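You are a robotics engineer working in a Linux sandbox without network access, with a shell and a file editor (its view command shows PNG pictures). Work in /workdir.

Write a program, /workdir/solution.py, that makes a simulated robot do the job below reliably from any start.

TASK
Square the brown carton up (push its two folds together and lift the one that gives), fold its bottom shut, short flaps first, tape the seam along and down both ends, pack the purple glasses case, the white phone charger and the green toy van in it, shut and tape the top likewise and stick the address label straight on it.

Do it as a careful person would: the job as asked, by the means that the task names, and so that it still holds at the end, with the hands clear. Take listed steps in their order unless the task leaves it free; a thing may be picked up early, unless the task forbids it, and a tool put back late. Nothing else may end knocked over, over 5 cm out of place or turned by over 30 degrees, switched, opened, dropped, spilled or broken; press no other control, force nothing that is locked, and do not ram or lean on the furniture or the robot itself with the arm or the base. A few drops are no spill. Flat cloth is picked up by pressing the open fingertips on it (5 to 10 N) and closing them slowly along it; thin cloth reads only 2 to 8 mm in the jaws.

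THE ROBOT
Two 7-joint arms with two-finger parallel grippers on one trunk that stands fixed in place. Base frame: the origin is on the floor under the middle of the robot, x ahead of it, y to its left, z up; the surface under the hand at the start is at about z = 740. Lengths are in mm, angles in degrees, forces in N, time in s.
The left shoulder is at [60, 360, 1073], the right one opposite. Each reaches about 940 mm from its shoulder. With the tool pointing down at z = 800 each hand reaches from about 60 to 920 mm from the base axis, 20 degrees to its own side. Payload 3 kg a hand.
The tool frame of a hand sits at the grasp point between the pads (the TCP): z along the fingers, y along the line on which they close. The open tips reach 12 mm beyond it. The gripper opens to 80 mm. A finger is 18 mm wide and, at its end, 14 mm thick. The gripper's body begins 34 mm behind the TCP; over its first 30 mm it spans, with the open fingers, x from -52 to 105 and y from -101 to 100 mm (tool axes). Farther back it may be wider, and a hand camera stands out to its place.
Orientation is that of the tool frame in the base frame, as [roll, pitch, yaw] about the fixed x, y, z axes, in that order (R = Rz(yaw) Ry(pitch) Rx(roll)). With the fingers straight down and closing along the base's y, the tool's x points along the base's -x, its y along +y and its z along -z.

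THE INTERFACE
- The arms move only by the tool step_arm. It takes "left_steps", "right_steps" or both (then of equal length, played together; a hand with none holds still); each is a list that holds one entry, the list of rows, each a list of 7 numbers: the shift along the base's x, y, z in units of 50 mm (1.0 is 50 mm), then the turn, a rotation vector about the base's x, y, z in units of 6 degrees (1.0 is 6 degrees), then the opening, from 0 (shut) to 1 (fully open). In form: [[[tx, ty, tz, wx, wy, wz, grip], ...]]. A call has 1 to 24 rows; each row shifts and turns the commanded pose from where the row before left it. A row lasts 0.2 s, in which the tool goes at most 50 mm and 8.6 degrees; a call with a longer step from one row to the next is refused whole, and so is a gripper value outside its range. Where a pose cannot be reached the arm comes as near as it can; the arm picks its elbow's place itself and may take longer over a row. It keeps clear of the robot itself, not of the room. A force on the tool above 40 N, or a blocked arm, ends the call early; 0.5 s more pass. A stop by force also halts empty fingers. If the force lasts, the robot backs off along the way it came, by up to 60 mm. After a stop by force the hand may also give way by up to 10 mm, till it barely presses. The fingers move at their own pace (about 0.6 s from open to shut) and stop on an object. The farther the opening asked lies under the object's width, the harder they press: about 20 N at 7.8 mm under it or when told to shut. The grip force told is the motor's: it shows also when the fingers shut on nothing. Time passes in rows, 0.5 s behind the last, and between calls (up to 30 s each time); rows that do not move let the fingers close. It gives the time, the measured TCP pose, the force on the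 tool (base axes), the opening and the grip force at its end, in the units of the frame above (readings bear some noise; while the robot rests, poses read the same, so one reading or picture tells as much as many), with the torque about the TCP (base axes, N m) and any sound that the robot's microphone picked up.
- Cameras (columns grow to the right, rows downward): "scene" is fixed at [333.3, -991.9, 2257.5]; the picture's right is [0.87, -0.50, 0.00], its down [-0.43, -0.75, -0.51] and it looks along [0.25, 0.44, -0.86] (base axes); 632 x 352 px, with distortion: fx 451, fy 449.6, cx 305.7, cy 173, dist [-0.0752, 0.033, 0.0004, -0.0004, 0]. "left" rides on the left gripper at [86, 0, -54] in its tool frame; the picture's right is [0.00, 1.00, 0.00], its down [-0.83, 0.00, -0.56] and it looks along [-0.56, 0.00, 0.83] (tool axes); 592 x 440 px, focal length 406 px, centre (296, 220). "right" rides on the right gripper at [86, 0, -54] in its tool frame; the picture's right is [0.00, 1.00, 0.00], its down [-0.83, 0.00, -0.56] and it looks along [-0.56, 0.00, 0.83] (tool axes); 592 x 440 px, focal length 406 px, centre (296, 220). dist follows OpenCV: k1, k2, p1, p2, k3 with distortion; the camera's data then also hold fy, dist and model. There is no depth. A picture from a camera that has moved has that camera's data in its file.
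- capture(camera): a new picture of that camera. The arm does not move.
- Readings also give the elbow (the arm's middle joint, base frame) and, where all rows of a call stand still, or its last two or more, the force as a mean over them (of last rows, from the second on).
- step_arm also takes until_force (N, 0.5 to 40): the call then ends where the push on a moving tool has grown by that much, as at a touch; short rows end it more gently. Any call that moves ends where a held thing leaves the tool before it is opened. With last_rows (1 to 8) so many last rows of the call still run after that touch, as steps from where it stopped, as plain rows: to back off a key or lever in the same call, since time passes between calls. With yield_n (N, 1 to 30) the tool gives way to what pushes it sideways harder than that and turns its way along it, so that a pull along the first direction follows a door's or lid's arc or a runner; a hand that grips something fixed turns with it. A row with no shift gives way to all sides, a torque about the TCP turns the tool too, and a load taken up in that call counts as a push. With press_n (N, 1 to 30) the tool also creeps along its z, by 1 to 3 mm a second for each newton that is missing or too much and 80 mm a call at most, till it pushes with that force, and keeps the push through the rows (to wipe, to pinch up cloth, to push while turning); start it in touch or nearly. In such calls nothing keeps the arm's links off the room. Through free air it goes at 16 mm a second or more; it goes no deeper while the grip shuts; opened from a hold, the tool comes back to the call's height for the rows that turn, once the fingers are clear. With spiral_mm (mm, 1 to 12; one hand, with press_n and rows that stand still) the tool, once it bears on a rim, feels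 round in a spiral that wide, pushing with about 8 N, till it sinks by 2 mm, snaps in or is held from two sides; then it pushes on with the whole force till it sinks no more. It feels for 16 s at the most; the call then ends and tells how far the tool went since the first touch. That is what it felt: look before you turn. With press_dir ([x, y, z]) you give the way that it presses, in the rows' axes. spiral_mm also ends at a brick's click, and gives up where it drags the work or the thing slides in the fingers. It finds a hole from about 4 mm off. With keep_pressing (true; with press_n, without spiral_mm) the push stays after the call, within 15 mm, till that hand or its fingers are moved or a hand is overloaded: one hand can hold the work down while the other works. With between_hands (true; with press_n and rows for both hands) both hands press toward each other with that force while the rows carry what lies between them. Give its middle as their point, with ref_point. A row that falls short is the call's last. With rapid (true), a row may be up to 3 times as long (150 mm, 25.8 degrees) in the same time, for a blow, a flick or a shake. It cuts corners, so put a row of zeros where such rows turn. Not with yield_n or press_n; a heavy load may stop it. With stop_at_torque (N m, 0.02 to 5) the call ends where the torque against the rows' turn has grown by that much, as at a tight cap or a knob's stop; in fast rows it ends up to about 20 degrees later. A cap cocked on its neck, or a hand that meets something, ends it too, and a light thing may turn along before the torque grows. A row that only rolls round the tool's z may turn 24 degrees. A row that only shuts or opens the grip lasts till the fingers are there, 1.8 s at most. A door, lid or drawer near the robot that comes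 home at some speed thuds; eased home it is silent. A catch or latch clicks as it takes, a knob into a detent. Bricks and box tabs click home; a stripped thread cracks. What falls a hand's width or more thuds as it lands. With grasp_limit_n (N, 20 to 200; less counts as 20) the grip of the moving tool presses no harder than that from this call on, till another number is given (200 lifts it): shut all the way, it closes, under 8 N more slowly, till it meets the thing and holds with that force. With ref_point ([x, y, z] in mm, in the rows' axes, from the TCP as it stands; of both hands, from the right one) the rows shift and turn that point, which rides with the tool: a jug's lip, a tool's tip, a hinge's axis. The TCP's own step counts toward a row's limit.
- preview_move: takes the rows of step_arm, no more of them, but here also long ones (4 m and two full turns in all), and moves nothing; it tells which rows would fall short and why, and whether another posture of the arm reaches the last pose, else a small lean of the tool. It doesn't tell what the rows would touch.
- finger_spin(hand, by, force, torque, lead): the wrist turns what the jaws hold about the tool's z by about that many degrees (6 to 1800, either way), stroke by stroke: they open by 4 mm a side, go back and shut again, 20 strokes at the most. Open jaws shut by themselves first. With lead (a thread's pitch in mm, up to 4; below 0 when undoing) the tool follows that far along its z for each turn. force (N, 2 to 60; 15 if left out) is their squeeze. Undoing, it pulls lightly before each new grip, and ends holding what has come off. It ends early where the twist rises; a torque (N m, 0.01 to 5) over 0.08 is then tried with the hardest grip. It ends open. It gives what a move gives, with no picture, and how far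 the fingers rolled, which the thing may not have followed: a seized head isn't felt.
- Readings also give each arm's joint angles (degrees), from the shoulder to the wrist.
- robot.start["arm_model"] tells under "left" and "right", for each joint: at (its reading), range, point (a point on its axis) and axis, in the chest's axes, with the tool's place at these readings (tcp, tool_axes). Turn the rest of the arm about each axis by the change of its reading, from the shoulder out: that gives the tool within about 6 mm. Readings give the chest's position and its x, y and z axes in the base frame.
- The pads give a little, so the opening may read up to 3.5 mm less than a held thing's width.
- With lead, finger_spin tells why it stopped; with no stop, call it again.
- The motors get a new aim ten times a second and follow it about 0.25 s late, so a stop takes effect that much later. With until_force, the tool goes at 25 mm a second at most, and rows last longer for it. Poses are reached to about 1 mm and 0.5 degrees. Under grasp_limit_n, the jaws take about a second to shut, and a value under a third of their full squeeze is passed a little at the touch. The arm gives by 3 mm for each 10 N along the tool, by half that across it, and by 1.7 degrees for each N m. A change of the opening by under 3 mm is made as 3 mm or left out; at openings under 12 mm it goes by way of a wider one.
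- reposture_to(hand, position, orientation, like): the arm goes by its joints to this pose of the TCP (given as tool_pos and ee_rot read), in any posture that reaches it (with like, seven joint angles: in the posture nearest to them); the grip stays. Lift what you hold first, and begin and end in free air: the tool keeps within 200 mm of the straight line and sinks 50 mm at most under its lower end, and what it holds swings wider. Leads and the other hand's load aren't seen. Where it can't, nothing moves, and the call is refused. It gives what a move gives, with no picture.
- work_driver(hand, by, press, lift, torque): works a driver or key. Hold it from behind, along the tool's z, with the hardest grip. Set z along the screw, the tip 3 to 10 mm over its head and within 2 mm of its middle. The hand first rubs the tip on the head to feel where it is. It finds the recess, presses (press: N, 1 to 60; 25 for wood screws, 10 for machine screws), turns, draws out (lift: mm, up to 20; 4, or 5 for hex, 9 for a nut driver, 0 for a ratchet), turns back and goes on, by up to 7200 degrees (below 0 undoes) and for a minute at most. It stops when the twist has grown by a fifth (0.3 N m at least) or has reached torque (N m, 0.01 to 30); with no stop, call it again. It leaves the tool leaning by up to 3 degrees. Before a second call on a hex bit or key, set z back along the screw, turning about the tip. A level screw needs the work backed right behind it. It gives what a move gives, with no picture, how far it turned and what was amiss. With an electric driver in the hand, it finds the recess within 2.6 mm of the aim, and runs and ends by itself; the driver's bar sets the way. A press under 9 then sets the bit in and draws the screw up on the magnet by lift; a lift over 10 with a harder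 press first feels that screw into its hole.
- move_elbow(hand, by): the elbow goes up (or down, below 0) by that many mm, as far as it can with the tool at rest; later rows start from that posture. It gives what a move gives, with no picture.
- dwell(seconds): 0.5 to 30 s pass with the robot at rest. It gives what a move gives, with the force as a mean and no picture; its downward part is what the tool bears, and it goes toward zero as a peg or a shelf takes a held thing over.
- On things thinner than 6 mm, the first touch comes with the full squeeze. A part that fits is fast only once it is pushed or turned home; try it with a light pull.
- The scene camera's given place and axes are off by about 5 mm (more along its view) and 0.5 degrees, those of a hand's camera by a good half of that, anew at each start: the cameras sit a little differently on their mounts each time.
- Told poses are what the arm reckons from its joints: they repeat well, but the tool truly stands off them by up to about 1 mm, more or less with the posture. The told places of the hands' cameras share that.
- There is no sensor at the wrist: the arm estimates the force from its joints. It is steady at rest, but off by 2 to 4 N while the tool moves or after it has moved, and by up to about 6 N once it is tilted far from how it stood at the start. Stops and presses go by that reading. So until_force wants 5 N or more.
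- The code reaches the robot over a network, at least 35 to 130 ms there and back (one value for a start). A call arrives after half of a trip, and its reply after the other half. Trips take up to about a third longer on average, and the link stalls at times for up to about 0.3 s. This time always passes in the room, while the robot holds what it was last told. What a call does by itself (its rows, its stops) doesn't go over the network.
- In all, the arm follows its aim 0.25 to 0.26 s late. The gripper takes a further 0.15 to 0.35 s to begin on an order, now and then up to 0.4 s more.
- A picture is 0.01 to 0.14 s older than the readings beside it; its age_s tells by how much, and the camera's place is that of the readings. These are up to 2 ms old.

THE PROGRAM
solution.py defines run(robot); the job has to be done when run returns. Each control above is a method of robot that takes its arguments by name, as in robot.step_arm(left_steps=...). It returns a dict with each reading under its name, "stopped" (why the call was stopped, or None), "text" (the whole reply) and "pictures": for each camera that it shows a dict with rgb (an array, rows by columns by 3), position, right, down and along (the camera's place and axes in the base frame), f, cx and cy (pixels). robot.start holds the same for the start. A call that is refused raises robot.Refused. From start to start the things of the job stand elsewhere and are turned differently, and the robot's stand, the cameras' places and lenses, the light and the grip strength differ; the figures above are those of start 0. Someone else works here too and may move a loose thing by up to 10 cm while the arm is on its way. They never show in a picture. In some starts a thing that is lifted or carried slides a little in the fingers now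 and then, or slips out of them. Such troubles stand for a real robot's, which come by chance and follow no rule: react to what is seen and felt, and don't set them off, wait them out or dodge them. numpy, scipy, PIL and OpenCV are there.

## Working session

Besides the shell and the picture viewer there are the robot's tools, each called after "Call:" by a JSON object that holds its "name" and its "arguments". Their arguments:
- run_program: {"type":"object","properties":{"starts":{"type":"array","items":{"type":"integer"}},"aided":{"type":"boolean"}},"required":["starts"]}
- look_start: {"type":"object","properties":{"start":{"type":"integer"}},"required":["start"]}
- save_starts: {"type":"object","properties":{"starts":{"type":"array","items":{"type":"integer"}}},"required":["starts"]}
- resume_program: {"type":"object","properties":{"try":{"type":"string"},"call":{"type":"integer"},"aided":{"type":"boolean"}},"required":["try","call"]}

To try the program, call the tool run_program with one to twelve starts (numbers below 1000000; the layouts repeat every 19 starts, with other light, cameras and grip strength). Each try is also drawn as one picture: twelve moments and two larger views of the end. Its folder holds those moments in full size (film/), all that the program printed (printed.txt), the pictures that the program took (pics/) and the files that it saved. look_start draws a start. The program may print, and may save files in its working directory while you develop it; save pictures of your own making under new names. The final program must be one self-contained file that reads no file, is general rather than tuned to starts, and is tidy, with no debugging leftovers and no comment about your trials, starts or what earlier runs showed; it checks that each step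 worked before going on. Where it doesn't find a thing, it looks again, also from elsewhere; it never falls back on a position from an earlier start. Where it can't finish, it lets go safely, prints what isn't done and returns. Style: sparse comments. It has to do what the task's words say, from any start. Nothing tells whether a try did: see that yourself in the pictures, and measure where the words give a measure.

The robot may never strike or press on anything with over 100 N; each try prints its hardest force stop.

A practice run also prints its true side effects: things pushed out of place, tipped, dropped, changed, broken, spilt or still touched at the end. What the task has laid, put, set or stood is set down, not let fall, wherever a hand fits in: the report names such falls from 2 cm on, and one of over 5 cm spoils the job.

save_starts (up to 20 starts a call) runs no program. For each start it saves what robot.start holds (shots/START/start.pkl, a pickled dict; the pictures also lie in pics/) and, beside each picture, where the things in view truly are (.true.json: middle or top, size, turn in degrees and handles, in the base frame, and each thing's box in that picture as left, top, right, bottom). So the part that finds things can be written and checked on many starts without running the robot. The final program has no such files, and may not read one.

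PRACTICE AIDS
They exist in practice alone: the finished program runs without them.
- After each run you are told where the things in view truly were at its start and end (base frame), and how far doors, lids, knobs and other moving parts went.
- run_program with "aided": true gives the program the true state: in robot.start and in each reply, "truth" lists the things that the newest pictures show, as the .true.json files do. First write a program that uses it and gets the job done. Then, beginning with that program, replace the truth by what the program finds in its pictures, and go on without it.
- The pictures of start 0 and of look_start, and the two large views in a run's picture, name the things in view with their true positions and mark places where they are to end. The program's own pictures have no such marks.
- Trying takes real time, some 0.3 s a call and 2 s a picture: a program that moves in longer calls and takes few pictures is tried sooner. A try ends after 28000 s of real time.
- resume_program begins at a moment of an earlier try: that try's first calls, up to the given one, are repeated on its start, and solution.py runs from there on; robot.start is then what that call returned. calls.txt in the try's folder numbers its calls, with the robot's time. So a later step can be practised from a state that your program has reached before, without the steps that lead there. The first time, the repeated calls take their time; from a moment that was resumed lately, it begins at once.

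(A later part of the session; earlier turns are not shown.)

```bash
cd /workdir && cat src/p2_vision.py
```

```text
# ---------------------------------------------------------------- seeing

CAMERA_PLACE = vec(86, 0, -54)
FINGER_MARKS = vec([59.8, 393], [532.2, 393])
FINGER_DEPTH = 85
FINGER_OUTLINE = np.int32([[0, 360], [60, 305], [160, 305], [165, 440], [0, 440]])
# The ranges of hue, of saturation and of brightness, the table's being 1.
COLOURS = {'table': (160, 212, .18, 1, .2, 9), 'card': (12, 52, .24, 1, .2, 9), 'white': (0, 360, 0, .17, .95, 9),
           'purple': (235, 305, .28, 1, .2, 9), 'green': (85, 160, .35, 1, .2, 9), 'red': (-25, 14, .35, 1, .35, 9),
           'slate': (198, 260, .05, 1, 0, .95), 'black': (-140, 150, 0, 1, 0, .3)}


def sample(image, points):
    x, y = np.float32(points - .5).transpose(2, 0, 1)
    return cv2.remap(image, x, y, cv2.INTER_LINEAR, borderMode=cv2.BORDER_REPLICATE)


def finger_mark(grey, guess, side):
    """The apex of the V in which an open finger's white body meets its black pad."""
    spots = np.mgrid[-36:37, -36:37].reshape(2, -1).T + guess
    arms = [unit((side * .48, -.88)), unit((side * .46, .89))]
    normals = [side * np.sign(a[1]) * vec(a[1], -a[0]) for a in arms]
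    contrast = []
    for a, n in zip(arms, normals):
        line = spots[:, None] + np.arange(6, 36, 2)[:, None] * a
        contrast.append((sample(grey, line - 2 * n) - sample(grey, line + 2 * n)).mean(1))
    apex = spots[np.argmax(np.minimum(*contrast))]
    across, offsets = np.arange(-5, 5.01, .25), []
    for a, n in zip(arms, normals):
        profile = sample(grey, apex + np.arange(10, 32)[:, None, None] * a + across[:, None] * n).mean(0)
        edge = -np.diff(profile)
        edge = np.maximum(0, edge - .3 * edge.max())
        offsets.append(n @ apex + edge @ (across[1:] - .125) / edge.sum())
    return np.linalg.solve(normals, offsets)


def calibrate(picture):
    """A hand camera's shift and roll on its mount and its colour gains, from the open fingers."""
    rgb = np.float32(picture['rgb'])
    a, b = (finger_mark(rgb.mean(2), m, s) for m, s in zip(FINGER_MARKS, (1, -1)))
    middle = vec(picture['cx'], picture['cy'])
    depth = FINGER_DEPTH * np.ptp(FINGER_MARKS[:, 0]) / np.linalg.norm(b - a)
    roll = rot(Z, -heading(b - a))
    nominal = FINGER_DEPTH * np.r_[(FINGER_MARKS.mean(0) - middle) / picture['f'], 1]
    seen = depth * np.r_[((a + b) / 2 - middle) / picture['f'], 1]
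    patch = np.mgrid[-3:4, -6:7].transpose(1, 2, 0)
    white = sample(rgb, np.vstack([patch + a - (10, 0), patch + b + (10, 0)])).mean((0, 1))
    return nominal - roll @ seen, roll, white.mean() / white


class View:
    """A picture of a hand camera, taken with open fingers."""

    def __init__(self, picture, calibration):
        shift, roll, gains = calibration
        axes = np.column_stack([picture['right'], picture['down'], picture['along']])
        self.place, self.axes = vec(picture['position']) + axes @ shift, axes @ roll
        self.f, self.middle = picture['f'], vec(picture['cx'], picture['cy'])
        rgb = cv2.GaussianBlur(np.float32(picture['rgb'] * gains / 255), (0, 0), .8)
        self.hsv = cv2.cvtColor(rgb, cv2.COLOR_RGB2HSV).transpose(2, 0, 1)
        h, s, v = self.hsv
        teal = v[(np.abs(h - 190) < 12) & (s > .25)]
        v /= np.median(teal) if teal.size > 5000 else .4
        self.known = np.ones(rgb.shape[:2], np.uint8)
        cv2.fillPoly(self.known, [FINGER_OUTLINE], 0)
        self.known &= self.known[:, ::-1]
        self.masks = {}

    def mask(self, colours):
        if colours not in self.masks:
            h, s, v = self.hsv
            m = np.zeros(h.shape, bool)
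            for h0, h1, s0, s1, v0, v1 in (COLOURS[c] for c in colours.split()):
                m |= ((h - h0) % 360 <= h1 - h0) & (s >= s0) & (s <= s1) & (v >= v0) & (v <= v1)
            m = cv2.morphologyEx(np.uint8(m), cv2.MORPH_CLOSE, np.ones((5, 5)))
            self.masks[colours] = m & self.known
        return self.masks[colours]

    def without(self, parts):
        """The same view with the outlines of these parts left out."""
        view, drawn = copy.copy(self), np.zeros_like(self.known)
        for part in parts:
            cv2.fillConvexPoly(drawn, cv2.convexHull(np.int32(self.project(part))), 1)
        view.known, view.masks = self.known & ~cv2.dilate(drawn, np.ones((9, 9))), {}
        return view

    def project(self, points):
        d = (points - self.place) @ self.axes
        return self.middle + self.f * d[..., :2] / np.maximum(d[..., 2:], 20)

    def hit(self, pixels, z):
        d = np.c_[(vec(pixels) + .5 - self.middle) / self.f, np.ones(len(pixels))] @ self.axes.T
        return self.place + d * (z - self.place[2]) / np.minimum(d[:, 2:], -.05)

    def shows(self, points):
        """The share of these points that lies within the picture."""
        return np.mean(np.all(np.abs(self.project(points) - self.middle) < self.middle, axis=1))

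    def overlap(self, parts, colours, ring=0):
        """Counts the seen pixels, and those of that colour, in the outline of convex parts and in a ring round it."""
        outlines = [self.project(part) - .5 for part in parts]
        corners = np.vstack(outlines)
        x0, y0 = np.maximum(corners.min(0) - ring - 1, 0).astype(int)
        x1, y1 = np.minimum(corners.max(0) + ring + 2, self.known.shape[::-1]).astype(int)
        if x1 <= x0 or y1 <= y0:
            return np.zeros(4)
        drawn = np.zeros((y1 - y0, x1 - x0), np.uint8)
        for outline in outlines:
            cv2.fillConvexPoly(drawn, cv2.convexHull(np.int32(np.round((outline - (x0, y0)) * 16))), 1, shift=4)
        known, mask = self.known[y0:y1, x0:x1], self.mask(colours)[y0:y1, x0:x1]
        rim = cv2.dilate(drawn, np.ones((2 * ring + 1,) * 2)) - drawn if ring else drawn[:1, :1]
        return vec([cv2.countNonZero(a & b) if a.shape == b.shape else 0 for a in (drawn, rim) for b in (known, mask)])

    def seeds(self, colours, z, width):
        """Middles of the patches of that colour that are about so wide, as points at the height z."""
        room = cv2.distanceTransform(self.mask(colours), cv2.DIST_L2, 5)
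        found = []
        for _ in range(30):
            _, r, _, pixel = cv2.minMaxLoc(room)
            if r < 4:
                break
            point = self.hit([pixel], z)[0]
            if .25 < r * ((point - self.place) @ self.axes[:, 2]) / self.f / width < .95:
                found.append(point)
            cv2.circle(room, pixel, int(1.5 * r), 0, -1)
        return found

    def table(self):
        """The outline of the part of the table that is seen."""
        m = cv2.morphologyEx(self.mask('table'), cv2.MORPH_OPEN, np.ones((9, 9)))
        outline = max(cv2.findContours(m, cv2.RETR_EXTERNAL, cv2.CHAIN_APPROX_SIMPLE)[0], key=cv2.contourArea)
        return self.hit(outline[:, 0], TABLE)[:, :2]


def inside(outline, p):
    return cv2.pointPolygonTest(outline, (float(p[0]), float(p[1])), True)


def block(xs, ys, zs):
    return vec(list(itertools.product(xs, ys, zs)))


def rounded(length, width, r, zs, x=0, y=0):
    return vec([(x + np.sign(cos(a)) * (length / 2 - r) + r * cos(a), y + np.sign(sin(a)) * (width / 2 - r) + r * sin(a), z)
                for a in range(9, 360, 18) for z in zs])


class Shape:
    """A thing's looks. Its pose is x, y, turn and whatever else build takes."""

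    def __init__(self, name, colours, build, height, width, turns, extra=(), ground=None):
        self.name, self.colours, self.build, self.ground = name, colours, build, ground
        self.height, self.width, self.turns, self.extra = height, width, turns, extra

    def parts(self, pose):
        c, s = cos(pose[2]), sin(pose[2])
        turn = vec([c, s, 0], [-s, c, 0], Z)
        return [part @ turn + at(pose, TABLE) for part in self.build(*pose[3:])]

    def score(self, views, pose):
        """Near 1 where the colour fills the outline and ends there."""
        parts = self.parts(pose)
        area, filled, rim, spilt = sum(v.overlap(parts, self.colours, 4 if self.width < 100 else 10) for v in views)
        if area < 300 or max(v.shows(np.vstack(parts)) for v in views) < .35:
            return 0
        score = filled / area - spilt / max(rim, 1)
        if self.ground:
            _, _, rim, ground = sum(v.overlap(parts, self.ground, 7) for v in views)
            score -= max(0, .5 - ground / max(rim, 1))
        return score

    def fit(self, views, pose, scale=12):
        def misfit(q):
            area, filled, _, _ = sum(v.overlap(self.parts(q), self.colours) for v in views)
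            return area - 2 * filled

        pose = vec(pose)
        for s in (scale, 3):
            simplex = np.vstack([pose, pose + np.diag([s, s, s * .6] + [s * .6] * (len(pose) - 3))])
            pose = minimize(misfit, pose, method='Nelder-Mead',
                            options={'initial_simplex': simplex, 'xatol': .15, 'fatol': np.inf, 'maxfev': 350}).x
        return self.score(views, pose), pose

    def search(self, views, table, near=None):
        """The best fit: at the pose near if it fits there, else anywhere on the table."""
        fits = [] if near is None else [self.fit(views, near)]
        if fits and fits[0][0] > .8:
            return fits[0]
        extra = self.extra if near is None else near[3:]
        spots = [p for v in views for p in v.seeds(self.colours, TABLE + self.height, self.width)
                 if inside(table, p) > 15 and p[0] < 1000]
        guesses = [np.r_[p[:2], a, extra] for p in spots for a in self.turns]
        guesses.sort(key=lambda q: -self.score(views, q))
        return max(fits + [self.fit(views, q) for q in guesses[:5]], key=lambda f: f[0], default=(0, None))


# The carton: lengths between its creases, its board, and its pivots' heights when it stands on its flaps or its bottom.
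LONG, SHORT, BOARD, FLAP = 240, 170, 3.5, 86
HALF_LONG, HALF_SHORT = (LONG + BOARD) / 2, (SHORT + BOARD) / 2
HIGH_RIM, LOW_RIM = TABLE + 182.5, TABLE + 98.5


def tube(shear):
    """The four walls with their flaps unfolded: along the long walls, across them, along the creases."""
    a, b = vec(LONG / 2, 0, 0), SHORT / 2 * level(shear)
    corners = [-a - b, a - b, a + b, b - a]
    walls = []
    for i, (p, q) in enumerate(zip(corners, corners[1:] + corners[:1])):
        along = unit(q - p)
        out, half = BOARD * np.cross(along, Z), 132.5 if i % 2 else 136
        walls.append(vec([c + o + w * Z for c in (p + along, q - along) for o in (0, out) for w in (-half, half)]))
    return walls


def lying(shear):
    lift = BOARD + SHORT / 2 * sin(shear)
    return [wall[:, (0, 2, 1)] + lift * Z for wall in tube(shear)]


def standing(shear):
    return [np.vstack(tube(shear)) + 136 * Z]


def box(rim, long_flaps=(90, 90), short_flaps=(90, 90)):
    """The squared carton, seam along x, with its upper flaps folded in by these angles."""
    h = rim - TABLE
    parts = [block((-123.5, 123.5), (-88.5, 88.5), (0, h + BOARD))]
    for s, a, b in zip((1, -1), long_flaps, short_flaps):
        parts.append(vec([(x, s * (HALF_SHORT - r * sin(a)), h + BOARD + r * cos(a)) for x in (-119, 119) for r in (0, FLAP)]))
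        parts.append(vec([(s * (HALF_LONG - r * sin(b)), y, h + r * cos(b)) for y in (-84, 84) for r in (0, FLAP)]))
    return parts


def rigid(*parts):
    return lambda: parts


HALF_TURN, FULL_TURN, ABOUT_X = range(0, 180, 20), range(0, 360, 20), range(-30, 31, 15)
LYING = Shape('carton', 'card', lying, 12, 272, range(-135, -44, 15), (2,))
STANDING = Shape('carton', 'card black', standing, 136, 200, range(-120, -59, 15), (27,))
BOTTOM_UP = Shape('carton', 'card black', lambda a, b: box(HIGH_RIM, (a, b)), 186, 177, ABOUT_X, (47, 47))
OPEN_BOX = Shape('carton', 'card black purple', lambda a, b, c, d: box(LOW_RIM, (a, b), (c, d)), 140, 200, ABOUT_X,
                 (0, 0, 0, 0))
SHUT_BOX = Shape('carton', 'card black', lambda a, b: box(LOW_RIM, (a, b)), 102, 177, ABOUT_X, (47, 47))
GUN = Shape('tape gun', 'red', rigid(rounded(72, 72, 36, (57,)), rounded(132, 21.5, 6, (16, 43), -120.5, -27)),
            57, 72, range(-180, 180, 6))
LABEL, STUCK_LABEL = (Shape('label', 'white', rigid(block((-57.3, 57.3), (-38.3, 38.3), (z,))), z, 76, range(-80, 81, 20),
                            ground=ground) for z, ground in ((75, 'slate'), (104, 'card')))
CASE = Shape('glasses case', 'purple', rigid(np.vstack([rounded(152, 52.7, 14, (9, 28.5)), rounded(142, 43, 9, (0, 36))])),
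             18, 55, HALF_TURN)
CHARGER = Shape('charger', 'white', rigid(np.vstack([rounded(54, 46, 6, (5, 25)), rounded(50, 42, 4, (2, 28))])),
                14, 55, HALF_TURN)
VAN = Shape('toy van', 'white green', rigid(block((-42, 42), (-18, 18), (6, 20)), block((-42, 26), (-17, 17), (20, 38))),
            20, 45, FULL_TURN)
```

```bash
cd /workdir && cat src/p3_plan.py
```

```text
# ---------------------------------------------------------------- room for the hands

def grid(spacing, *spans):
    return block(*(np.linspace(a, b, int(np.ceil(abs(b - a) / spacing)) + 1) for a, b in spans))


FINGER = np.vstack([grid(10, (-9, 9), (0, 14), (-8, 12)), grid(13, (-10, 10), (0, 25), (-34, -22))])
BODY = np.vstack([grid(20, (-20, 20), (-102, 102), (-100, -34)), grid(18, (-52, -28), (-17, 17), (-78, -42)),
                  grid(16, (76, 108), (-16, 16), (-77, -45)), grid(30, (-44, 44), (-44, 44), (-198, -108))])


def hand_points(p, R, gap):
    finger = FINGER + gap / 2 * Y
    return np.vstack([finger, finger * (1, -1, 1), BODY]) @ R.T + p


def placed(points, pose):
    return points @ rot(Z, pose[2]).T + at(pose, TABLE)


# Rounded blocks in a thing's own frame: x, y, length, width, bottom, top, corner radius.
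BULK = {'tape gun': [(0, 0, 110, 110, 0, 58, 55), (-121, -27, 132, 22, 0, 44, 5), (-60, -14, 50, 52, 0, 12, 0),
                     (68, -40, 105, 68, 0, 55, 12)],
        'label': [(26, 0, 120, 118, 0, 75, 4), (-38, 0, 38, 76, 71, 77, 0)],
        'flat carton': [(0, 0, 414, 272, 0, 13, 0)],
        'open carton': [(0, 0, 256, 320, 0, 190, 0)],
        'glasses case': [(0, 0, 152, 54, 0, 36, 14)],
        'charger': [(0, 0, 54, 46, 0, 28, 6), (0, 0, 84, 16, 8, 20, 0)],
        'toy van': [(0, 0, 88, 39, 0, 38, 2)]}


def clearance(points, things):
    """The least distance of the points from things given as {name: pose}."""
    least = 99.0
    for name, pose in things.items():
        local = (points - at(pose, TABLE)) @ rot(Z, pose[2])
        for x, y, length, width, bottom, top, r in BULK[name]:
            d = np.abs(local - (x, y, (top + bottom) / 2)) - (length / 2 - r, width / 2 - r, (top - bottom) / 2)
            side = np.hypot(*np.maximum(d[:, :2], 0).T) + np.minimum(d[:, :2].max(1), 0) - r
            apart = np.hypot(np.maximum(side, 0), np.maximum(d[:, 2], 0)) + np.minimum(np.maximum(side, d[:, 2]), 0)
            least = min(least, apart.min())
    return least


class Item:
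    """A thing to pack: its size, the height of the grip and the grip's offsets from its middle, the packing one first."""
    LEAN = 23

    def __init__(self, shape, length, width, height, grip, offsets):
        self.shape, self.name = shape, shape.name
        self.width, self.grip, self.offsets = width, grip, offsets
        self.gap = width + 22
        self.top = grid(20, (-length / 2, length / 2), (-width / 2, width / 2), (height, height))

    def grasp(self, pose, lean, offset):
        d = level(pose[2])
        return at(pose, TABLE + self.grip) + offset * d, down(d, lean)

    def hover(self, pose, lean):
        p, R = self.grasp(pose, lean, 0)
        return p + R @ vec(30, 0, -130), R

    def room(self, pose, lean, offset, others):
        p, R = self.grasp(pose, lean, offset)
        limits = (reach_left('left', p, R), reach_left('left', *self.hover(pose, lean)),
                  172 - abs(azimuth('left', R) - MID_AZIMUTH['left']))
        points = np.vstack([hand_points(p, R, self.gap), placed(self.top, pose)])
        return min(*limits, clearance(np.vstack([points - k * R[:, 2] for k in (0, 25, 55)]), others))

    def best_grasp(self, pose, others, packing, facing=180):
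        """The room round the best grasp, and the pose as that grasp faces it, its lean and its offset."""
        options = []
        for turn, lean, offset in itertools.product((0, 180), (self.LEAN,) if packing else (self.LEAN, 10, 0, -12, -22),
                                                    self.offsets[:1] if packing else self.offsets):
            q = vec(pose[0], pose[1], pose[2] + turn)
            room = self.room(q, lean, offset, others)
            effort = (abs(azimuth('left', down(level(q[2]))) - facing) + 3 * abs(lean - self.LEAN)
                      + 5 * abs(offset - self.offsets[0]))
            options.append((min(room, 13) - effort / 100, room, q, lean, offset))
        return max(options, key=lambda o: o[0])[1:]

    def best_spot(self, pose, lean, offset, others, table, least_y):
        """A free place to the left of least_y from which it can be taken for packing."""
        spots = []
        for x, y, turn in itertools.product(range(560, 870, 15), np.arange(least_y + 25, 460, 15), range(90, 271, 45)):
            q = vec(x, y, turn)
            top = placed(self.top, q)
            room = min(top[:, 1].min() - least_y + 4, min(inside(table, c) for c in top[[0, len(top) // 2, -1]]) - 30)
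            if room > 0:
                apart = clearance(top, others)
                effort = np.hypot(x - pose[0], y - pose[1]) + abs(turn - azimuth('left', down(level(pose[2])))) / 2
                spots.append((min(room, apart - 20, 10) + min(apart, 70) / 10 - effort / 60, q))
        spots.sort(key=lambda s: -s[0])

        def merit(spot):
            room = min(self.room(spot[1], lean, offset, others), self.best_grasp(spot[1], others, True)[0])
            return spot[0] + 2 * min(room, 10)

        if not spots:
            raise Trouble(f'there is no room to put the {self.name} aside')
        return max(spots[:80], key=merit)[1]


ITEMS = (Item(CHARGER, 84, 46, 28, 25, (0, -8, 8)), Item(VAN, 88, 38, 38, 32, (0, -12, 12)),
         Item(CASE, 152, 53, 36, 29, (7, -10, 28, -28, 45, -45)))


def folds(pose, shear=None):
    """The left and right folds of the lying carton, as they stand or with the right one lifted, and its long axis."""
    u = level(pose[2])
    left = at(pose, TABLE + BOARD) - (LONG + SHORT * cos(pose[3])) / 2 * u
    shear = pose[3] if shear is None else shear
    return left, left + (LONG + SHORT * cos(shear)) * u + SHORT * sin(shear) * Z, u


def on_folds(pose, shear=None, squeeze=0, lean=8):
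    """Both hands' poses with their fingertips' edges against the folds."""
    left, right, u = folds(pose, shear)
    corner, Rl, Rr = vec(-9, 0, 12), down(-u, -lean), down(u, -8)
    return (left + squeeze * u + max(0, lean - 8) * .05 * Z - Rl @ corner, Rl, 60), (right - squeeze * u - Rr @ corner, Rr, 60)


def askew(pose):
    return abs(pose[2] + 90) > 6


def room_at_folds(pose, others):
    """The room for the hands to turn the flat carton square to the table or, once it is, to open it."""
    room = []
    for turn in np.linspace(pose[2], -90, 3) if askew(pose) else pose[2:3]:
        q = vec(*pose[:2], turn, pose[3])
        hands = [*on_folds(q, squeeze=-10), on_folds(q, lean=8 if askew(pose) else 21)[0]]
        room += [reach_left(h, p + rise * Z, R) for h, (p, R, _) in zip(HANDS, hands) for rise in (0, 150)]
        room += [clearance(np.vstack([hand_points(*h) for h in hands]), others),
                 clearance(placed(grid(25, (-207, 207), (-136, 136), (8, 8)), q), others) - 3]
    return min(room)


def place_to_open(pose, others, near_edge):
    """The place that the flat carton is best slid to; its own, if that will do."""
    def room(q):
        return min(room_at_folds(q, others), q[0] - near_edge - 65, 16 if askew(q) else min(q[0] - 635, 16))

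    if room(pose) > 6:
        return pose
    return max((pose + (x, y, 0, 0) for x in range(-120, 61, 10) for y in range(-40, 101, 10)),
               key=lambda q: room(q) - np.hypot(*(q - pose)[:2]) / 15)
```

```bash
cd /workdir && sed -n 1,340p src/p4_job.py
```

```text
# ---------------------------------------------------------------- the job

# The tape gun: where it is held and where its roller is, from the hub of its roll; x toward its nose.
GUN_GRIP, GUN_ROLLER, GUN_HANDLE = vec(-74, -27, 29), vec(107.5, -61, 29), 22
WHITE_THINGS = (LABEL, VAN, CHARGER)
LOOKOUTS = ({'left': (536, 110, 1176), 'right': (536, -430, 1176)}, {'left': (600, -40, 1100), 'right': (600, -600, 1100)},
            {'left': (600, 270, 1100), 'right': (600, -250, 1100)})


def on_flap(hinge, out, angle, camera, r=66, gap=None, lean=0):
    """Fingers astride a flap that stands up from its hinge, bent outward by the angle."""
    d = Z * cos(angle) + out * sin(angle)
    return hinge + r * d, frame(-d * cos(lean) - camera * sin(lean), camera), gap


def on_short_flaps(middle, shear, turn=0, bends=(0, 0), lift=0, r=66, gap=None):
    """Both hands astride the short bottom flaps of the standing carton."""
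    G = rot(Z, turn - max(0, shear - 90) / 2)
    out, along = G @ level(shear), G @ level(shear + 90)
    return [on_flap(at(middle, HIGH_RIM + lift) + s * (LONG / 2 * G @ Y + BOARD / 2 * out - 28 * along),
                    s * out, bend, s * along, r, gap) for s, bend in zip((1, -1), bends)]


class Job:
    def __init__(self, robot):
        self.robot, self.arms = robot, Arms(robot)
        self.calibration, self.pose = {}, {}
        self.table = self.near_edge = self.site = None
        self.holding = {}

    # ------------------------------------------------------------ looking

    def view(self, h):
        picture = self.robot.capture(camera=h)['pictures'][h]
        if h not in self.calibration:
            self.calibration[h] = calibrate(picture)
        return View(picture, self.calibration[h])

    def look_from(self, poses, over=None):
        self.arms.go(**{h: self.arms.path(h, p, R, 80, over) + [(None, None, 80, 2)] for h, (p, R, *_) in poses.items()})
        return [self.view(h) for h in poses]

    def find(self, shape, views, among=()):
        parts = [part for other in among if other is not shape and other.name in self.pose
                 for part in other.parts(self.pose[other.name])]
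        views = [v.without(parts) for v in views] if parts else views
        score, pose = shape.search(views, self.table, self.pose.get(shape.name))
        if score > .68:
            self.pose[shape.name] = pose
        return score > .68

    def hunt(self, shape):
        for places in LOOKOUTS:
            if self.find(shape, self.look_from({h: (p, DOWN) for h, p in places.items() if h not in self.holding}, 1100)):
                return
        raise Trouble(f'the {shape.name} is not to be seen')

    def close_in(self, shape, hover, over=None):
        """Looks at a thing from the poses that hover gives for its pose, till it is where it was expected."""
        for _ in range(5):
            before = self.pose[shape.name]
            if not self.find(shape, self.look_from(hover(before), over), WHITE_THINGS * (shape in WHITE_THINGS)):
                self.hunt(shape)
                continue
            change = self.pose[shape.name] - before
            if np.hypot(*change[:2]) < 20 and abs(wrap(change[2], 180)) < 15:
                return self.pose[shape.name]
        raise Trouble(f'the {shape.name} could not be located')

    def watch(self, shape, top, hands=HANDS, apart=150):
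        """Looks at the carton from above its sides; gives its middle on the table and its axes."""
        def hover(pose):
            return {h: (at(pose, top + 240) + vec(-30, SIDE[h] * apart, 0), down(SIDE[h] * Y, 5)) for h in hands}

        pose = self.close_in(shape, hover, top + 60)
        return at(pose, 0), rot(Z, pose[2])

    def others(self, *skip, **carton):
        things = {name: pose for name, pose in self.pose.items() if name in BULK and name not in skip}
        return {**things, **{kind + ' carton': pose for kind, pose in carton.items()}}

    def survey(self):
        views = self.look_from({h: (p, DOWN) for h, p in LOOKOUTS[0].items()})
        self.table = cv2.convexHull(np.float32(np.vstack([v.table() for v in views])))
        for shape in (LYING, GUN, LABEL, CASE, VAN, CHARGER):
            if not self.find(shape, views):
                self.hunt(shape)
        self.near_edge = next(x for x in range(400, 800) if inside(self.table, (x, -150)) > 0)
        label = self.pose['label']
        beside = min(label[1] - k * sin(label[2]) for k in (57, 200))
        self.site = vec(max(640, self.near_edge + 88), np.clip(beside - 160, -205, -130), 0)

    # ------------------------------------------------------------ carrying things

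    def lower(self, h, p, margin=10):
        self.arms.move(h, (p + margin * Z,), step=25)
        return self.arms.move(h, (p - 8 * Z,), step=5, until_force=6)

    def holds(self, h, width):
        return abs(self.arms.gap(h) - width + 1) < 5

    def pick(self, item, others, packing, over):
        """Takes an item in the left hand and gives its pose, the lean and the offset; None where there is no room."""
        a = self.arms

        def plan(pose):
            return item.best_grasp(pose, others, packing, azimuth('left', a.R('left')))

        for _ in range(4):
            pose = self.close_in(item.shape, lambda q: {'left': item.hover(*plan(q)[1:3])}, over)
            room, pose, lean, offset = plan(pose)
            if room < (3 if packing else -2):
                return None
            p, R = item.grasp(pose, lean, offset)
            a.travel('left', p - 60 * R[:, 2], R, item.gap)
            if not a.move('left', (p - 35 * R[:, 2],), step=20, until_force=12) and not a.move('left', (p,), until_force=12):
                a.shut('left')
            if self.holds('left', item.width):
                self.holding['left'] = item
                a.move('left', (p - 55 * R[:, 2],), step=15)
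                if self.holds('left', item.width):
                    return pose, lean, offset
                del self.holding['left']
            a.move('left', (None, None, item.gap, 4), (p - 80 * R[:, 2],), step=20)
        raise Trouble(f'the {item.name} could not be picked up')

    def release(self, h, gap, by=60):
        self.arms.back_off(h, by, gap)
        self.holding.pop(h, None)

    def park(self, item, others, least_y, over):
        grasp = self.pick(item, others, False, over)
        if grasp is None:
            return False
        pose, lean, offset = grasp
        planned = {**others, 'open carton': self.site}
        spot = item.best_spot(pose, lean, offset, planned, self.table, least_y)
        p, R = item.grasp(spot, lean, offset)
        self.arms.travel('left', p - 55 * R[:, 2], R, over=over)
        self.lower('left', p)
        self.release('left', item.gap)
        self.pose[item.name] = spot
        return True

    def clear_table(self):
        """Puts the things to pack out of the way of the work on the carton."""
        carton = self.pose['carton']
        fixed = self.others(*(item.name for item in ITEMS))
        taken = place_to_open(carton, fixed, self.near_edge)
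        opened = place_to_open(vec(*taken[:2], -90, taken[3]), fixed, self.near_edge)
        least_y = max(folds(taken)[0][1] + 145, folds(opened)[0][1] + 145, self.site[1] + 215)
        for _ in range(3):
            left = [item for item in ITEMS if placed(item.top, self.pose[item.name])[:, 1].min() < least_y - 5]
            if not left:
                return
            for item in sorted(left, key=lambda item: -self.pose[item.name][1]):
                self.park(item, self.others(item.name, flat=carton), least_y, TABLE + 130)
        raise Trouble('the table could not be cleared')

    # ------------------------------------------------------------ squaring the carton up

    def look_at_folds(self):
        return self.close_in(LYING, lambda q: {h: (at(p, TABLE + 190), R) for h, (p, R, _) in zip(HANDS, on_folds(q, squeeze=-10))},
                             TABLE + 150)

    def drag(self, goal):
        """Slides the flat carton under the right hand's fingertips."""
        a = self.arms

        def hover(q):
            return {'right': (at(q, TABLE + 330) - 110 * X, DOWN)}

        a.travel('left', vec(560, 200, 1050), down(Y), 80, TABLE + 190)
        pose = self.close_in(LYING, hover, TABLE + 150)
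        a.travel('right', at(pose, TABLE + 45), down(level(pose[2] - 90)))
        a.move('right', (at(pose, TABLE + 20),), step=6)
        a.move('right', (at(pose + (goal - pose) * 1.03, TABLE + 20),), step=8)
        a.move('right', (at(a.p('right'), TABLE + 150),), step=25)
        self.pose['carton'] = goal

    def open_carton(self):
        a = self.arms
        for _ in range(8):
            goal = place_to_open(self.pose['carton'], self.others(), self.near_edge)
            if np.hypot(*(goal - self.pose['carton'])[:2]) > 5:
                self.drag(goal)
            pose = self.look_at_folds()
            if room_at_folds(pose, self.others()) < 2:
                continue
            pose[3] = pose[3] if pose[3] > 5 else 2
            a.both([[(p + 40 * Z, R, gap) for p, R, gap in on_folds(pose, squeeze=-10)]])
            a.both([on_folds(pose, squeeze=-10)], step=15)
            if askew(pose):
                a.both([on_folds(pose, squeeze=4)], step=4)
                way = [on_folds(vec(*pose[:2], turn, pose[3]), squeeze=4) for turn in np.linspace(pose[2], -90, 6)[1:]]
                pose[2] = -90
                a.both(way + [on_folds(pose, squeeze=-10)], step=8, turn=3)
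                continue
            a.both([on_folds(pose, squeeze=15 if pose[3] < 6 else 6)], step=4)
            a.both([on_folds(pose, *s) for s in ((6, 15), (10, 13), (15, 9), (20, 7)) if s[0] > pose[3]], step=3)
            rise = (30, 5, 12), (40, 4, 15), (50, 3, 19), (60, 3, 21), (67, 3, 21)
            fall = (55, 2, 21), (40, 1, 20), (28, 0, 18), (21, -3, 14), (17, -8, 10), (17, -20, 8)
            a.both([on_folds(pose, *s) for s in rise + fall], step=9)
            self.pose['carton'] = pose + np.r_[at(level(pose[2]) * SHORT / 2 * (cos(18) - cos(pose[3])), 0), 18 - pose[3]]
            if self.look_at_folds()[3] > 13:
                return
        raise Trouble('the carton did not open')

    def stand_up(self):
        """Takes the upper bottom flap, stands the carton on its top flaps and brings it to the site."""
        a = self.arms
        pose = self.pose['carton']
        left, _, u = folds(pose)
        w = np.cross(Z, u)
        hinge = left + (SHORT * cos(pose[3]) + 110) * u + (SHORT * sin(pose[3]) + 2) * Z - 50 * w

        def pitched(angle):
            return frame(w * cos(angle) - Z * sin(angle), u)

        R = pitched(45)
        p = hinge - 54 * w + (4 + max(0, 18 - pose[3]) * 2) * Z
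        a.go(left=a.path('left', self.site + vec(-60, 400, 1150), down(Y, 5), 80, 1000),
             right=a.path('right', p - 50 * w + 80 * Z, R, 50, p[2] + 130) + [(p - 45 * w,)])
        a.move('right', (p,), step=10)
        a.move('right', (hinge - 72 * R[:, 2], R, 0, 5), (None, None, 0, 4), step=10)
        if not self.holds('right', 6.5):
            raise Trouble('the fingers missed the bottom flap')
        end, way = hinge + 15 * w - 30 * u, []
        for r in (20, 45, 60, 75, 90):
            R = pitched(max(r, 45))
            height = TABLE + 2 + 185 * sin(r) + 66 * cos(r) + (8 if r < 90 else 25)
            way.append((at(hinge + (end - hinge) * r / 90, height) - 70 * R[:, 2], R))
        a.move('right', *way, step=20, turn=5)
        middle = self.upright_site()
        grip = middle + SHORT / 2 * level(28 - 90) + vec(BOARD / 2, 10, HIGH_RIM + BOARD + 66)
        a.move('right', (grip + 28 * Z, down(-Y)), step=20, turn=4)
        a.move('right', (grip + 14 * Z,), step=20)
        a.move('right', (grip - 16 * Z,), step=5, until_force=6)
        a.back_off('right', 150, 30)
        a.reposture('right', middle + vec(-30, -260, 1240), down(-Y, 5))
        self.pose['carton'] = np.r_[middle[:2], -90, 27]

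    def upright_site(self):
        return vec(max(self.site[0], self.near_edge + 108), self.site[1], 0)

    def square(self):
        """Shears the standing carton past square by its short flaps, so that it stays square."""
        a = self.arms
        for _ in range(3):
            self.watch(STANDING, HIGH_RIM + FLAP, apart=210)
            pose = self.pose['carton']
            turn, shear = pose[2] + 90, pose[3]
            a.go(**{h: a.path(h, *w) for h, w in zip(HANDS, on_short_flaps(pose, shear, turn, r=135, gap=44))})
            a.both([on_short_flaps(pose, shear, turn)], step=25)
            a.shut(*HANDS)
            if all(self.holds(h, 5) for h in HANDS):
                break
            a.both([[(None, None, 44, 4)] * 2, on_short_flaps(pose, shear, turn, r=135)], step=25)
        else:
            raise Trouble('the fingers missed the short flaps')
        middle, start = self.upright_site(), at(pose, 0)
        way = [on_short_flaps(start + (middle - start) * k, shear + (90 - shear) * k, turn * (1 - k), (6, 6), 4)
               for k in np.linspace(0, 1, 5)]
        way += [on_short_flaps(middle, s, 0, (6, 6), 4) for s in (105, 120, 135, 120, 105, 90.5)]
        way += [on_short_flaps(middle, 90.5, 0, bends) for bends in ((6, 6), (25, 20), (48, 35), (70, 45), (50, 22), (30, 0))]
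        a.both(way, step=12, turn=5)
        if not all(self.holds(h, 5) for h in HANDS):
            raise Trouble('a short flap slipped out of the fingers')

    # ------------------------------------------------------------ folding

    def tuck(self, h, hinge, out, R, deepest):
        """Bends a short flap that stands between the fingers inward, past flat, so that it stays down."""
        def pushing(angle, r, lean=0):
            G = rot(np.cross(out, Z), lean)
            contact = hinge + r * (Z * cos(angle) - out * sin(angle)) + BOARD / 2 * (out * cos(angle) + Z * sin(angle))
            return contact + G @ (12 * Z - out * (20 if angle <= 90 else 14)), G @ R, 40 if angle <= 90 else 0

        past = [pushing(*s) for s in ((100, 41), (115, 41), (128, 42), (145, 42), (160, 42, 8), (171, 44, 15)) if s[0] <= deepest]
        self.arms.move(h, (*pushing(8, 54), 4), *(pushing(angle, 54) for angle in (20, 40, 60, 75, 90)), step=8)
        self.arms.move(h, (*pushing(93, 41), 5), *past, step=6, turn=4)
        self.arms.move(h, *past[::-1], (hinge - 54 * out + 52 * Z,), (hinge - 20 * out + 130 * Z,), step=15)

    def fold_bottom_short_flaps(self):
        """Tucks each short flap while the other hand steadies the carton, then turns the seam to run along x."""
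        a = self.arms
        middle = at(self.upright_site(), HIGH_RIM)
        hinge = middle + vec(-28, -HALF_LONG, 0)
        a.move('right', (hinge + vec(0, 8, 66), down(X), 16, 3))
        self.tuck('right', hinge, -Y, down(X), 171)
        near = middle + vec(-HALF_SHORT, 0, BOARD)
        a.move('right', *(on_flap(near - 95 * Y, -X, 0, -Y, r, 40, 25) for r in (130, 68)), (None, None, 0, 6), step=30)
        if not self.holds('right', 5):
            raise Trouble('the fingers missed the near flap')
        hinge = middle + vec(28, HALF_LONG, 0)
        a.move('left', *(on_short_flaps(middle, 90, 0, (bend, 0))[0] for bend in (15, 0)), step=12)
        a.move('left', (hinge + vec(0, -8, 66), DOWN, 16, 3))
        self.tuck('left', hinge, Y, DOWN, 171)
        a.move('left', (self.site + vec(-20, 260, 1060), down(Y), 40))
        a.move('right', (None, None, 36, 4), on_flap(near, -X, 0, -Y), (None, None, 0, 6), step=25)
        way = []
        for turn in range(0, 91, 15):
            G, c = rot(Z, turn), middle + (at(self.site, HIGH_RIM) - middle) * turn / 90
            way.append(on_flap(c + G @ vec(-HALF_SHORT, 0, BOARD + (2 if turn < 90 else 0)), -G @ X, 0, -G @ Y))
        a.move('right', *way, step=15, turn=5)
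        if not self.holds('right', 5):
            raise Trouble('the near flap slipped out of the fingers')

    def fold_long_flaps(self, middle, G, starts, shift=0):
        """Folds the left flap while the right hand holds the carton, then the right flap."""
        a = self.arms

        def pushing(h, angle, r, back=0):
            out = SIDE[h] * G @ Y
            R = down(out, -30)
            contact = (middle + BOARD * Z + HALF_SHORT * out + (shift if h == 'left' else 0) * G @ X
                       + r * (Z * cos(angle) - out * sin(angle)) + BOARD / 2 * (out * cos(angle) + Z * sin(angle)))
            return contact + back * out - R @ vec(-9 if angle < 60 else 9, 0, 12), R, 50

        arc = (-25, 76), (0, 72), (20, 66), (40, 60), (59, 56), (75, 40), (90, 40)
        for h, start in zip(HANDS, starts):
            if h == 'right':
                a.back_off(h, 70, max(30, a.gap(h)))
            lead = []
            if start < -20:
                p, R, gap = pushing(h, start, FLAP)
                lead = [(p + 18 * R[:, 2] + k * SIDE[h] * G @ Y, R, gap) for k in (16, 0)]
            p, R, gap = lead[0] if lead else pushing(h, *arc[0])
            a.travel(h, at(p, middle[2] + 130) + 15 * SIDE[h] * G @ Y, R, gap)
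            a.move(h, (p,), step=25)
            a.move(h, *lead[1:], *(pushing(h, *s) for s in arc), step=9)
            a.move(h, (a.p(h) - 3 * Z,))
        a.both([[pushing(h, *s) for h in HANDS] for s in ((75, 40), (59, 56), (40, 66), (30, 110))], step=15)

    def fold_bottom_long_flaps(self):
        self.fold_long_flaps(at(self.site, HIGH_RIM), np.eye(3), (0, 0))
        self.pose['carton'] = np.r_[self.site[:2], 0, 47, 47]
```

```bash
cd /workdir && sed -n 340,680p src/p4_job.py
```

```text
    def fold_top(self):
        """The left hand holds the carton by its long flap while the right bends the short flaps in and holds them down."""
        a = self.arms

        def holding(middle, G, angle, r=66, gap=None):
            return on_flap(at(middle, LOW_RIM + BOARD) + HALF_SHORT * G @ Y, G @ Y, angle, -G @ X, r, gap)

        for _ in range(3):
            middle, G = self.watch(OPEN_BOX, LOW_RIM + FLAP)
            left, right, *short = self.pose['carton'][3:]
            a.travel('left', *holding(middle, G, -left, 125, 44), over=1040)
            if not a.move('left', holding(middle, G, -left), until_force=12):
                a.shut('left')
            if self.holds('left', 5):
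                break
            a.back_off('left', 70, 44)
        else:
            raise Trouble('the fingers missed the long top flap')
        middle, G, R = at(self.site, LOW_RIM), np.eye(3), down(-Y)
        a.move('left', holding(middle, G, 60), step=8, turn=3)
        for out, angle in zip((X, -X), short):
            hinge = middle + HALF_LONG * out + 25 * Y
            top = hinge - 70 * sin(angle) * out
            a.move('right', (top + 130 * Z, R, 50), (top + 66 * Z,), step=30)
            self.tuck('right', hinge, out, R, 128)
        p = middle - 62 * Y + (BOARD / 2 + 13) * Z
        a.move('right', (p + 110 * Z, down(-Y, 12), 80), (p + 50 * Z,), step=30)
        a.move('right', (p,), step=8)
        a.move('left', holding(middle, G, 48), step=8, turn=4)
        a.back_off('left', 50, 30)
        self.fold_long_flaps(middle, G, (-48, right), -70)
        self.pose['carton'] = np.r_[middle[:2], 0, 47, 47]

    # ------------------------------------------------------------ taping

    def gun_grasp(self, pose):
        return placed(GUN_GRIP, pose), down(level(pose[2] + 180))

    def take_gun(self):
        a = self.arms

        def hover(pose):
            p, R = self.gun_grasp(pose)
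            return {'right': (p + R @ vec(10, 0, -170), R)}

        for _ in range(4):
            p, R = self.gun_grasp(self.close_in(GUN, hover, 1000))
            a.move('right', (p + 60 * Z, R, 50))
            if not a.move('right', (p,), until_force=12):
                a.shut('right')
            if self.holds('right', GUN_HANDLE + 1):
                self.holding['right'] = GUN
                a.move('right', (p + 130 * Z,), step=20)
                if self.holds('right', GUN_HANDLE + 1):
                    return
                del self.holding['right']
            a.move('right', (None, None, 50, 4), (p + 130 * Z,), step=20)
        raise Trouble('the tape gun could not be picked up')

    def return_gun(self):
        p, R = self.gun_grasp(self.pose['tape gun'])
        self.arms.move('right', (p + 130 * Z, R), turn=6)
        self.lower('right', p)
        self.release('right', 50, 130)

    def tape(self, shape, rim):
        """Lays one strip up the far end, along the seam and down the near end, and cuts it off."""
        a = self.arms
        top = rim + 1.5 * BOARD
        middle, G = self.watch(shape, top)
        middle, along, across = at(middle, top), G @ X, G @ Y
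        if min(self.pose['carton'][3:5]) < 32:
            raise Trouble('the long flaps stand open')

        def gun(x, z, pitch, y=0):
            axes = G @ np.column_stack([(cos(pitch), 0, -sin(pitch)), (sin(pitch), 0, cos(pitch)), -Y])
            return middle + G @ vec(x, y, z) + axes @ (GUN_GRIP - GUN_ROLLER), axes * (-1, 1, -1)

        span = middle - (80 - max(0, self.near_edge + 95 - middle[0])) * along
        a.go(left=a.path('left', span + 100 * Z, down(-along), 80), right=[(a.p('right') - 130 * Y,)])
        a.move('left', (span + 7 * Z,), step=10)
        self.holding['left'] = shape
        self.take_gun()
        far, near = LONG / 2 + BOARD, -LONG / 2 - BOARD
        a.move('right', (at(middle, max(1000, top + 72)) + vec(80, -340, 0), gun(0, 0, 60)[1]),
               gun(far + 40, -20, 92, -140), gun(far + 30, -55, 95), turn=7)
        for press in (11, 15, 19):
            a.heard = ''
            a.move('right', gun(far + 12, -55, 97), step=8)
            a.move('right', gun(far + 12 - press, -55, 97), (None, None, None, 2), gun(far + 12 - press, -36, 97), step=4)
            if 'rip' in a.heard:
                break
            a.move('right', gun(far + 20, -36, 97), step=8)
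        else:
            raise Trouble('the tape did not take')
        a.move('right', gun(far + 13 - press, -4, 97), gun(far + 5, 7, 95), gun(far + 3, 14, 92), step=5)
        a.move('right', gun(far - 8, 15, 88), gun(far - 20, 12, 85), step=4, turn=3)
        a.move('right', gun(far - 55, 11, 82), step=6)
        R = down(across, -45)
        p = middle + 62 * across - R @ vec(9, 0, 12)
        a.move('left', (a.p('left') + 30 * Z,), (a.p('left') + 130 * across + 70 * Z,),
               (p + 30 * across + 60 * Z, R, 80), (p + 6 * Z,), step=25)
        a.move('left', (p - 5.5 * Z,), step=4)
        a.move('right', gun(far - 100, 10, 45), gun(0, 8, 32), step=8, turn=4)
        a.move('right', gun(near + 5, 8, 32), step=10)
        a.move('right', gun(near - 3, 9, 29), gun(near - 10, 8, 25), gun(near - 15, 4, 21), gun(near - 16, -3, 17),
               gun(near - 14, -7, 17), step=4, turn=3)
        a.move('right', gun(near - 7, -9, 17), gun(near - 7, -42, 17), step=6)
        for pitch in (35, 48, 53, 58, 62):
            a.move('right', gun(near + 5 - max(12, 27 * cos(112 - pitch)), -42, pitch), step=6, turn=3)
            if 'snap' in a.heard:
                break
        else:
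            raise Trouble('the tape was not cut')
        a.move('right', gun(near - 50, -45, pitch), step=6)
        a.move('right', gun(near - 60, 40, 45), gun(near - 40, 60, 30, -260))
        self.return_gun()
        a.back_off('left', 70)
        del self.holding['left']
        self.pose['carton'] = np.r_[self.pose['carton'][:3], 88, 88]

    def tape_bottom(self):
        self.tape(BOTTOM_UP, HIGH_RIM)

    def tape_top(self):
        self.tape(SHUT_BOX, LOW_RIM)

    # ------------------------------------------------------------ packing

    def turn_over(self):
        """Takes the carton between both hands by its long walls and rolls it onto its taped bottom."""
        a = self.arms
        middle, G = self.watch(BOTTOM_UP, HIGH_RIM + BOARD)
        if min(self.pose['carton'][3:5]) < 72:
            raise Trouble('the tape does not hold the bottom shut')
        start, end = at(middle, TABLE + 112), at(self.site, TABLE + 76)

        def hug(centre, G, roll, squeeze=7):
            lean = np.interp(roll, (0, 70, 110, 180), (12, 0, 0, -13))
            camera, corner, poses = G @ rot(Y, roll) @ -Z, -9 if lean > 0 else 9, []
            for s in (1, -1):
                out = s * G @ Y
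                R = frame(camera * sin(lean) - out * cos(lean), camera)
                contact = centre + (HALF_SHORT + BOARD / 2 - squeeze) * out + corner * camera
                poses.append((contact - R @ vec(corner, 0, 12), R, 80))
            return poses

        a.both([[(p + 230 * Z, down(SIDE[h] * Y, -25)) for h, (p, _, _) in zip(HANDS, hug(start, G, 0, -70))],
                hug(start + 70 * Z, G, 0, -45), hug(start + 40 * Z, G, 0, -12), hug(start, G, 0, -12)])
        free = a.force('left') - a.force('right')
        a.both([hug(start, G, 0)], step=5)
        high = at(middle, TABLE + 205)
        a.both([hug(high, G, 0)], step=15)
        if (a.force('left') - a.force('right') - free)[1] < 12:
            raise Trouble('the carton is not held between the hands')
        way = []
        for roll in range(10, 181, 10):
            k = roll / 180
            way.append(hug(high + at(end - start, 0) * k, rot(Z, self.pose['carton'][2] * (1 - k)), roll))
        a.both(way, step=20, turn=6)
        G = np.eye(3)
        a.both([hug(end + 12 * Z, G, 180)], step=20)
        a.both([hug(end - 2 * Z, G, 180), hug(end - Z, G, 180, -10)], step=4)
        a.both([hug(end + 30 * Z, G, 180, -70), hug(end + 200 * Z, G, 180, -110)])
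        a.both([[(at(end, 1120) + vec(-30, s * 260, 0), down(-s * Y)) for s in (1, -1)]])
        self.pose['carton'] = np.r_[end[:2], 0, 0, 0, 0, 0]

    def spread_top(self):
        """Bends both long top flaps outward to make room for the hand."""
        a = self.arms
        for _ in range(3):
            middle, G = self.watch(OPEN_BOX, LOW_RIM + FLAP)
            angles = self.pose['carton'][3:5]
            if max(angles) < -35:
                return

            def pushing(angle, r, lift=0):
                poses = []
                for s, k in zip((1, -1), np.broadcast_to(angle, 2)):
                    out = s * G @ Y
                    R = down(out, -12)
                    contact = (at(middle, LOW_RIM + BOARD + lift) + HALF_SHORT * out + r * (Z * cos(k) + out * sin(k))
                               + BOARD / 2 * (Z * sin(k) - out * cos(k)))
                    poses.append((contact - R @ vec(9, 0, 12), R, 0))
                return poses

            first = np.minimum(-angles - 12, 20)
            a.both([pushing(first, 66, 80), pushing(first, 66)], step=25)
            a.both([pushing(k, 62) for k in (25, 45, 65, 82, 97, 75, 50, 35)] + [pushing(35, 62, 70)], step=12)
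            self.pose['carton'][3:5] = -48
        raise Trouble('the top flaps do not stay open')

    def pack(self, item, end):
        """Sets an item down in the carton's middle, or beside it and pushes it on toward that end."""
        a = self.arms
        over = LOW_RIM + FLAP + 60
        for _ in range(3):
            others = self.others(item.name, open=self.pose['carton'])
            if self.pick(item, others, True, over):
                break
            self.park(item, others, self.site[1] + 200, over)
        else:
            raise Trouble(f'there is no room to take the {item.name}')
        a.move('left', (at(a.p('left'), over),))
        middle, G = self.watch(OPEN_BOX, LOW_RIM + FLAP, ('right',), 280)
        R = down(-G @ Y, item.LEAN)

        def within(x, z):
            """The hand is nearly as long as the carton, so it has to tilt to reach off the middle."""
            tilt = np.interp(x, (-23, -18, 0, 14, 18), (14, 6, 0, 0, -5))
            return middle + G @ vec(x, -7, TABLE + z), rot(G @ Y, tilt) @ R

        a.travel('left', *within(0, over - TABLE))
        x = (-23, 0, 18)[end + 1]
        p, tilted = within(x, 0)
        tilt = angle_between(tilted, R)
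        height = BOARD + item.grip * cos(tilt) + item.width / 2 * sin(tilt)
        a.move('left', within(0, height + 40), step=20)
        a.move('left', within(x, height + 18), step=8, turn=4)
        self.lower('left', p + height * Z)
        self.release('left', item.gap - (0 if end else 10), 22)
        del self.pose[item.name]
        for _ in range(2):
            if end:
                x = 14 if end < 0 else -18
                a.move('left', within(0, 75), (*within(x, 75), 0, 5), step=20, turn=4)
                a.move('left', within(x, 37), step=10, until_force=10)
                a.move('left', (None, None, 80, 6), within(12 * end, 35), (*within(0, 45), 60), step=6)
            a.move('left', (*within(0, 95), 80), within(0, over + 30 - TABLE), step=30)
            view = self.view('left')
            score, pose = max((item.shape.fit([view], np.r_[within(x, 0)[0][:2], heading(G @ X) + turn])
                               for x in (30 * end, 85 * end) for turn in (-90, 90)), key=lambda fit: fit[0])
            if score < .45:
                raise Trouble(f'the {item.name} is not seen in the carton')
            if (at(pose, 0) - middle) @ G @ X * end >= 62 * abs(end):
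                return
        raise Trouble(f'the {item.name} is in the way in the carton')

    def pack_charger(self):
        self.pack(ITEMS[0], -1)

    def pack_van(self):
        self.pack(ITEMS[1], 1)

    def pack_case(self):
        self.pack(ITEMS[2], 0)

    # ------------------------------------------------------------ labelling

    def label_pinch(self, pose, z):
        """The pose that holds the label's near third bent up, the rest lying at this pose and height."""
        d = level(pose[2])
        R = frame(d * cos(50) - Z * sin(50), np.cross(Z, d))
        return at(pose, z) - 19 * d - 35 * R[:, 2], R

    def peel_label(self):
        a = self.arms

        def hover(pose):
            d = level(pose[2])
            return {'left': (at(pose, TABLE + 215) - 110 * d, down(-d))}

        pose = self.close_in(LABEL, hover, TABLE + 215)
        d = level(pose[2])
        p, R = self.label_pinch(pose, TABLE + 75.5)
        astride = at(pose, TABLE + 74) - 41 * d - 12 * R[:, 2]
        a.move('left', (astride - 25 * d + 110 * Z, R, 28))
        a.move('left', (astride - 25 * d,), step=25)
        a.move('left', (astride,), step=6)
        a.move('left', (p, R, 0, 6), (None, None, 0, 4))
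        self.holding['left'] = LABEL
        a.move('left', (p - 10 * d + 40 * Z,), step=6)
        a.move('left', (p - 50 * d + 150 * Z,), step=12)

    def stick_label(self):
        a = self.arms
        top = LOW_RIM + 1.5 * BOARD
        middle, G = self.watch(SHUT_BOX, top, ('right',), 200)
        if min(self.pose['carton'][3:5]) < 72:
            raise Trouble('the tape does not hold the top shut')
        along, across = G @ X, G @ Y
        centre = at(middle, top) - 13 * along - 43 * across
        p, R = self.label_pinch(np.r_[centre[:2], self.pose['carton'][2]], top + 1)
        press = down(along, -18)

        def pressing(x, y, z):
            return centre + G @ vec(x, y, z) - press @ vec(9, 0, 12), press

        a.go(left=[(p + 12 * along + 110 * Z, R)], right=a.path('right', *pressing(90, -160, 170), 80))
        a.move('left', (p + 14 * along + 62 * Z,), step=15)
        a.move('left', (p + 10 * along + 25 * Z,), (p,), step=5)
        a.move('right', pressing(90, -68, 110), pressing(70, -68, 50), pressing(46, -68, 8), step=30)
        a.move('right', pressing(46, -68, -5), step=4)
        a.move('left', (None, None, 14, 4), (p - 8 * along - 8 * Z,), (p - 60 * along - 8 * Z,), step=4)
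        a.move('left', (p - 90 * along + 60 * Z,), (p + vec(-90, 260, 120),))
        del self.holding['left']
        a.move('right', pressing(46, -68, 25), step=15)
        for x in (42, 4, -22, -44):
            a.move('right', (*pressing(x, 0, 25), 30), pressing(x, 0, 6), step=20)
            a.move('right', pressing(x, 0, -5), (None, None, None, 2), pressing(x, 0, 6), pressing(x, 0, 25), step=5)
        self.pose['label'] = np.r_[centre[:2], self.pose['carton'][2]]
        self.watch(STUCK_LABEL, top)
        if abs(wrap(self.pose['label'][2] - self.pose['carton'][2], 180)) > 6:
            raise Trouble('the label is askew')

    def steps(self):
        return (('find the things', self.survey), ('make room', self.clear_table), ('open the carton', self.open_carton),
                ('stand it up', self.stand_up), ('square it', self.square),
                ('fold the short bottom flaps', self.fold_bottom_short_flaps),
                ('fold the long bottom flaps', self.fold_bottom_long_flaps), ('tape the bottom', self.tape_bottom),
                ('turn the carton over', self.turn_over), ('spread its top flaps', self.spread_top),
                ('pack the charger', self.pack_charger), ('pack the van', self.pack_van), ('pack the case', self.pack_case),
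                ('fold the top shut', self.fold_top), ('tape the top', self.tape_top),
                ('peel the label off', self.peel_label), ('stick the label on', self.stick_label))

    def let_go(self):
        pass


def run(robot):
    job = Job(robot)
    steps = job.steps()
    for i, (_, step) in enumerate(steps):
        try:
            step()
        except Trouble as why:
            print(f'Stopped: {why}. Not done:', ', '.join(name for name, _ in steps[i:]))
            job.let_go()
            return
    print('The carton is packed, taped and labelled.')
```

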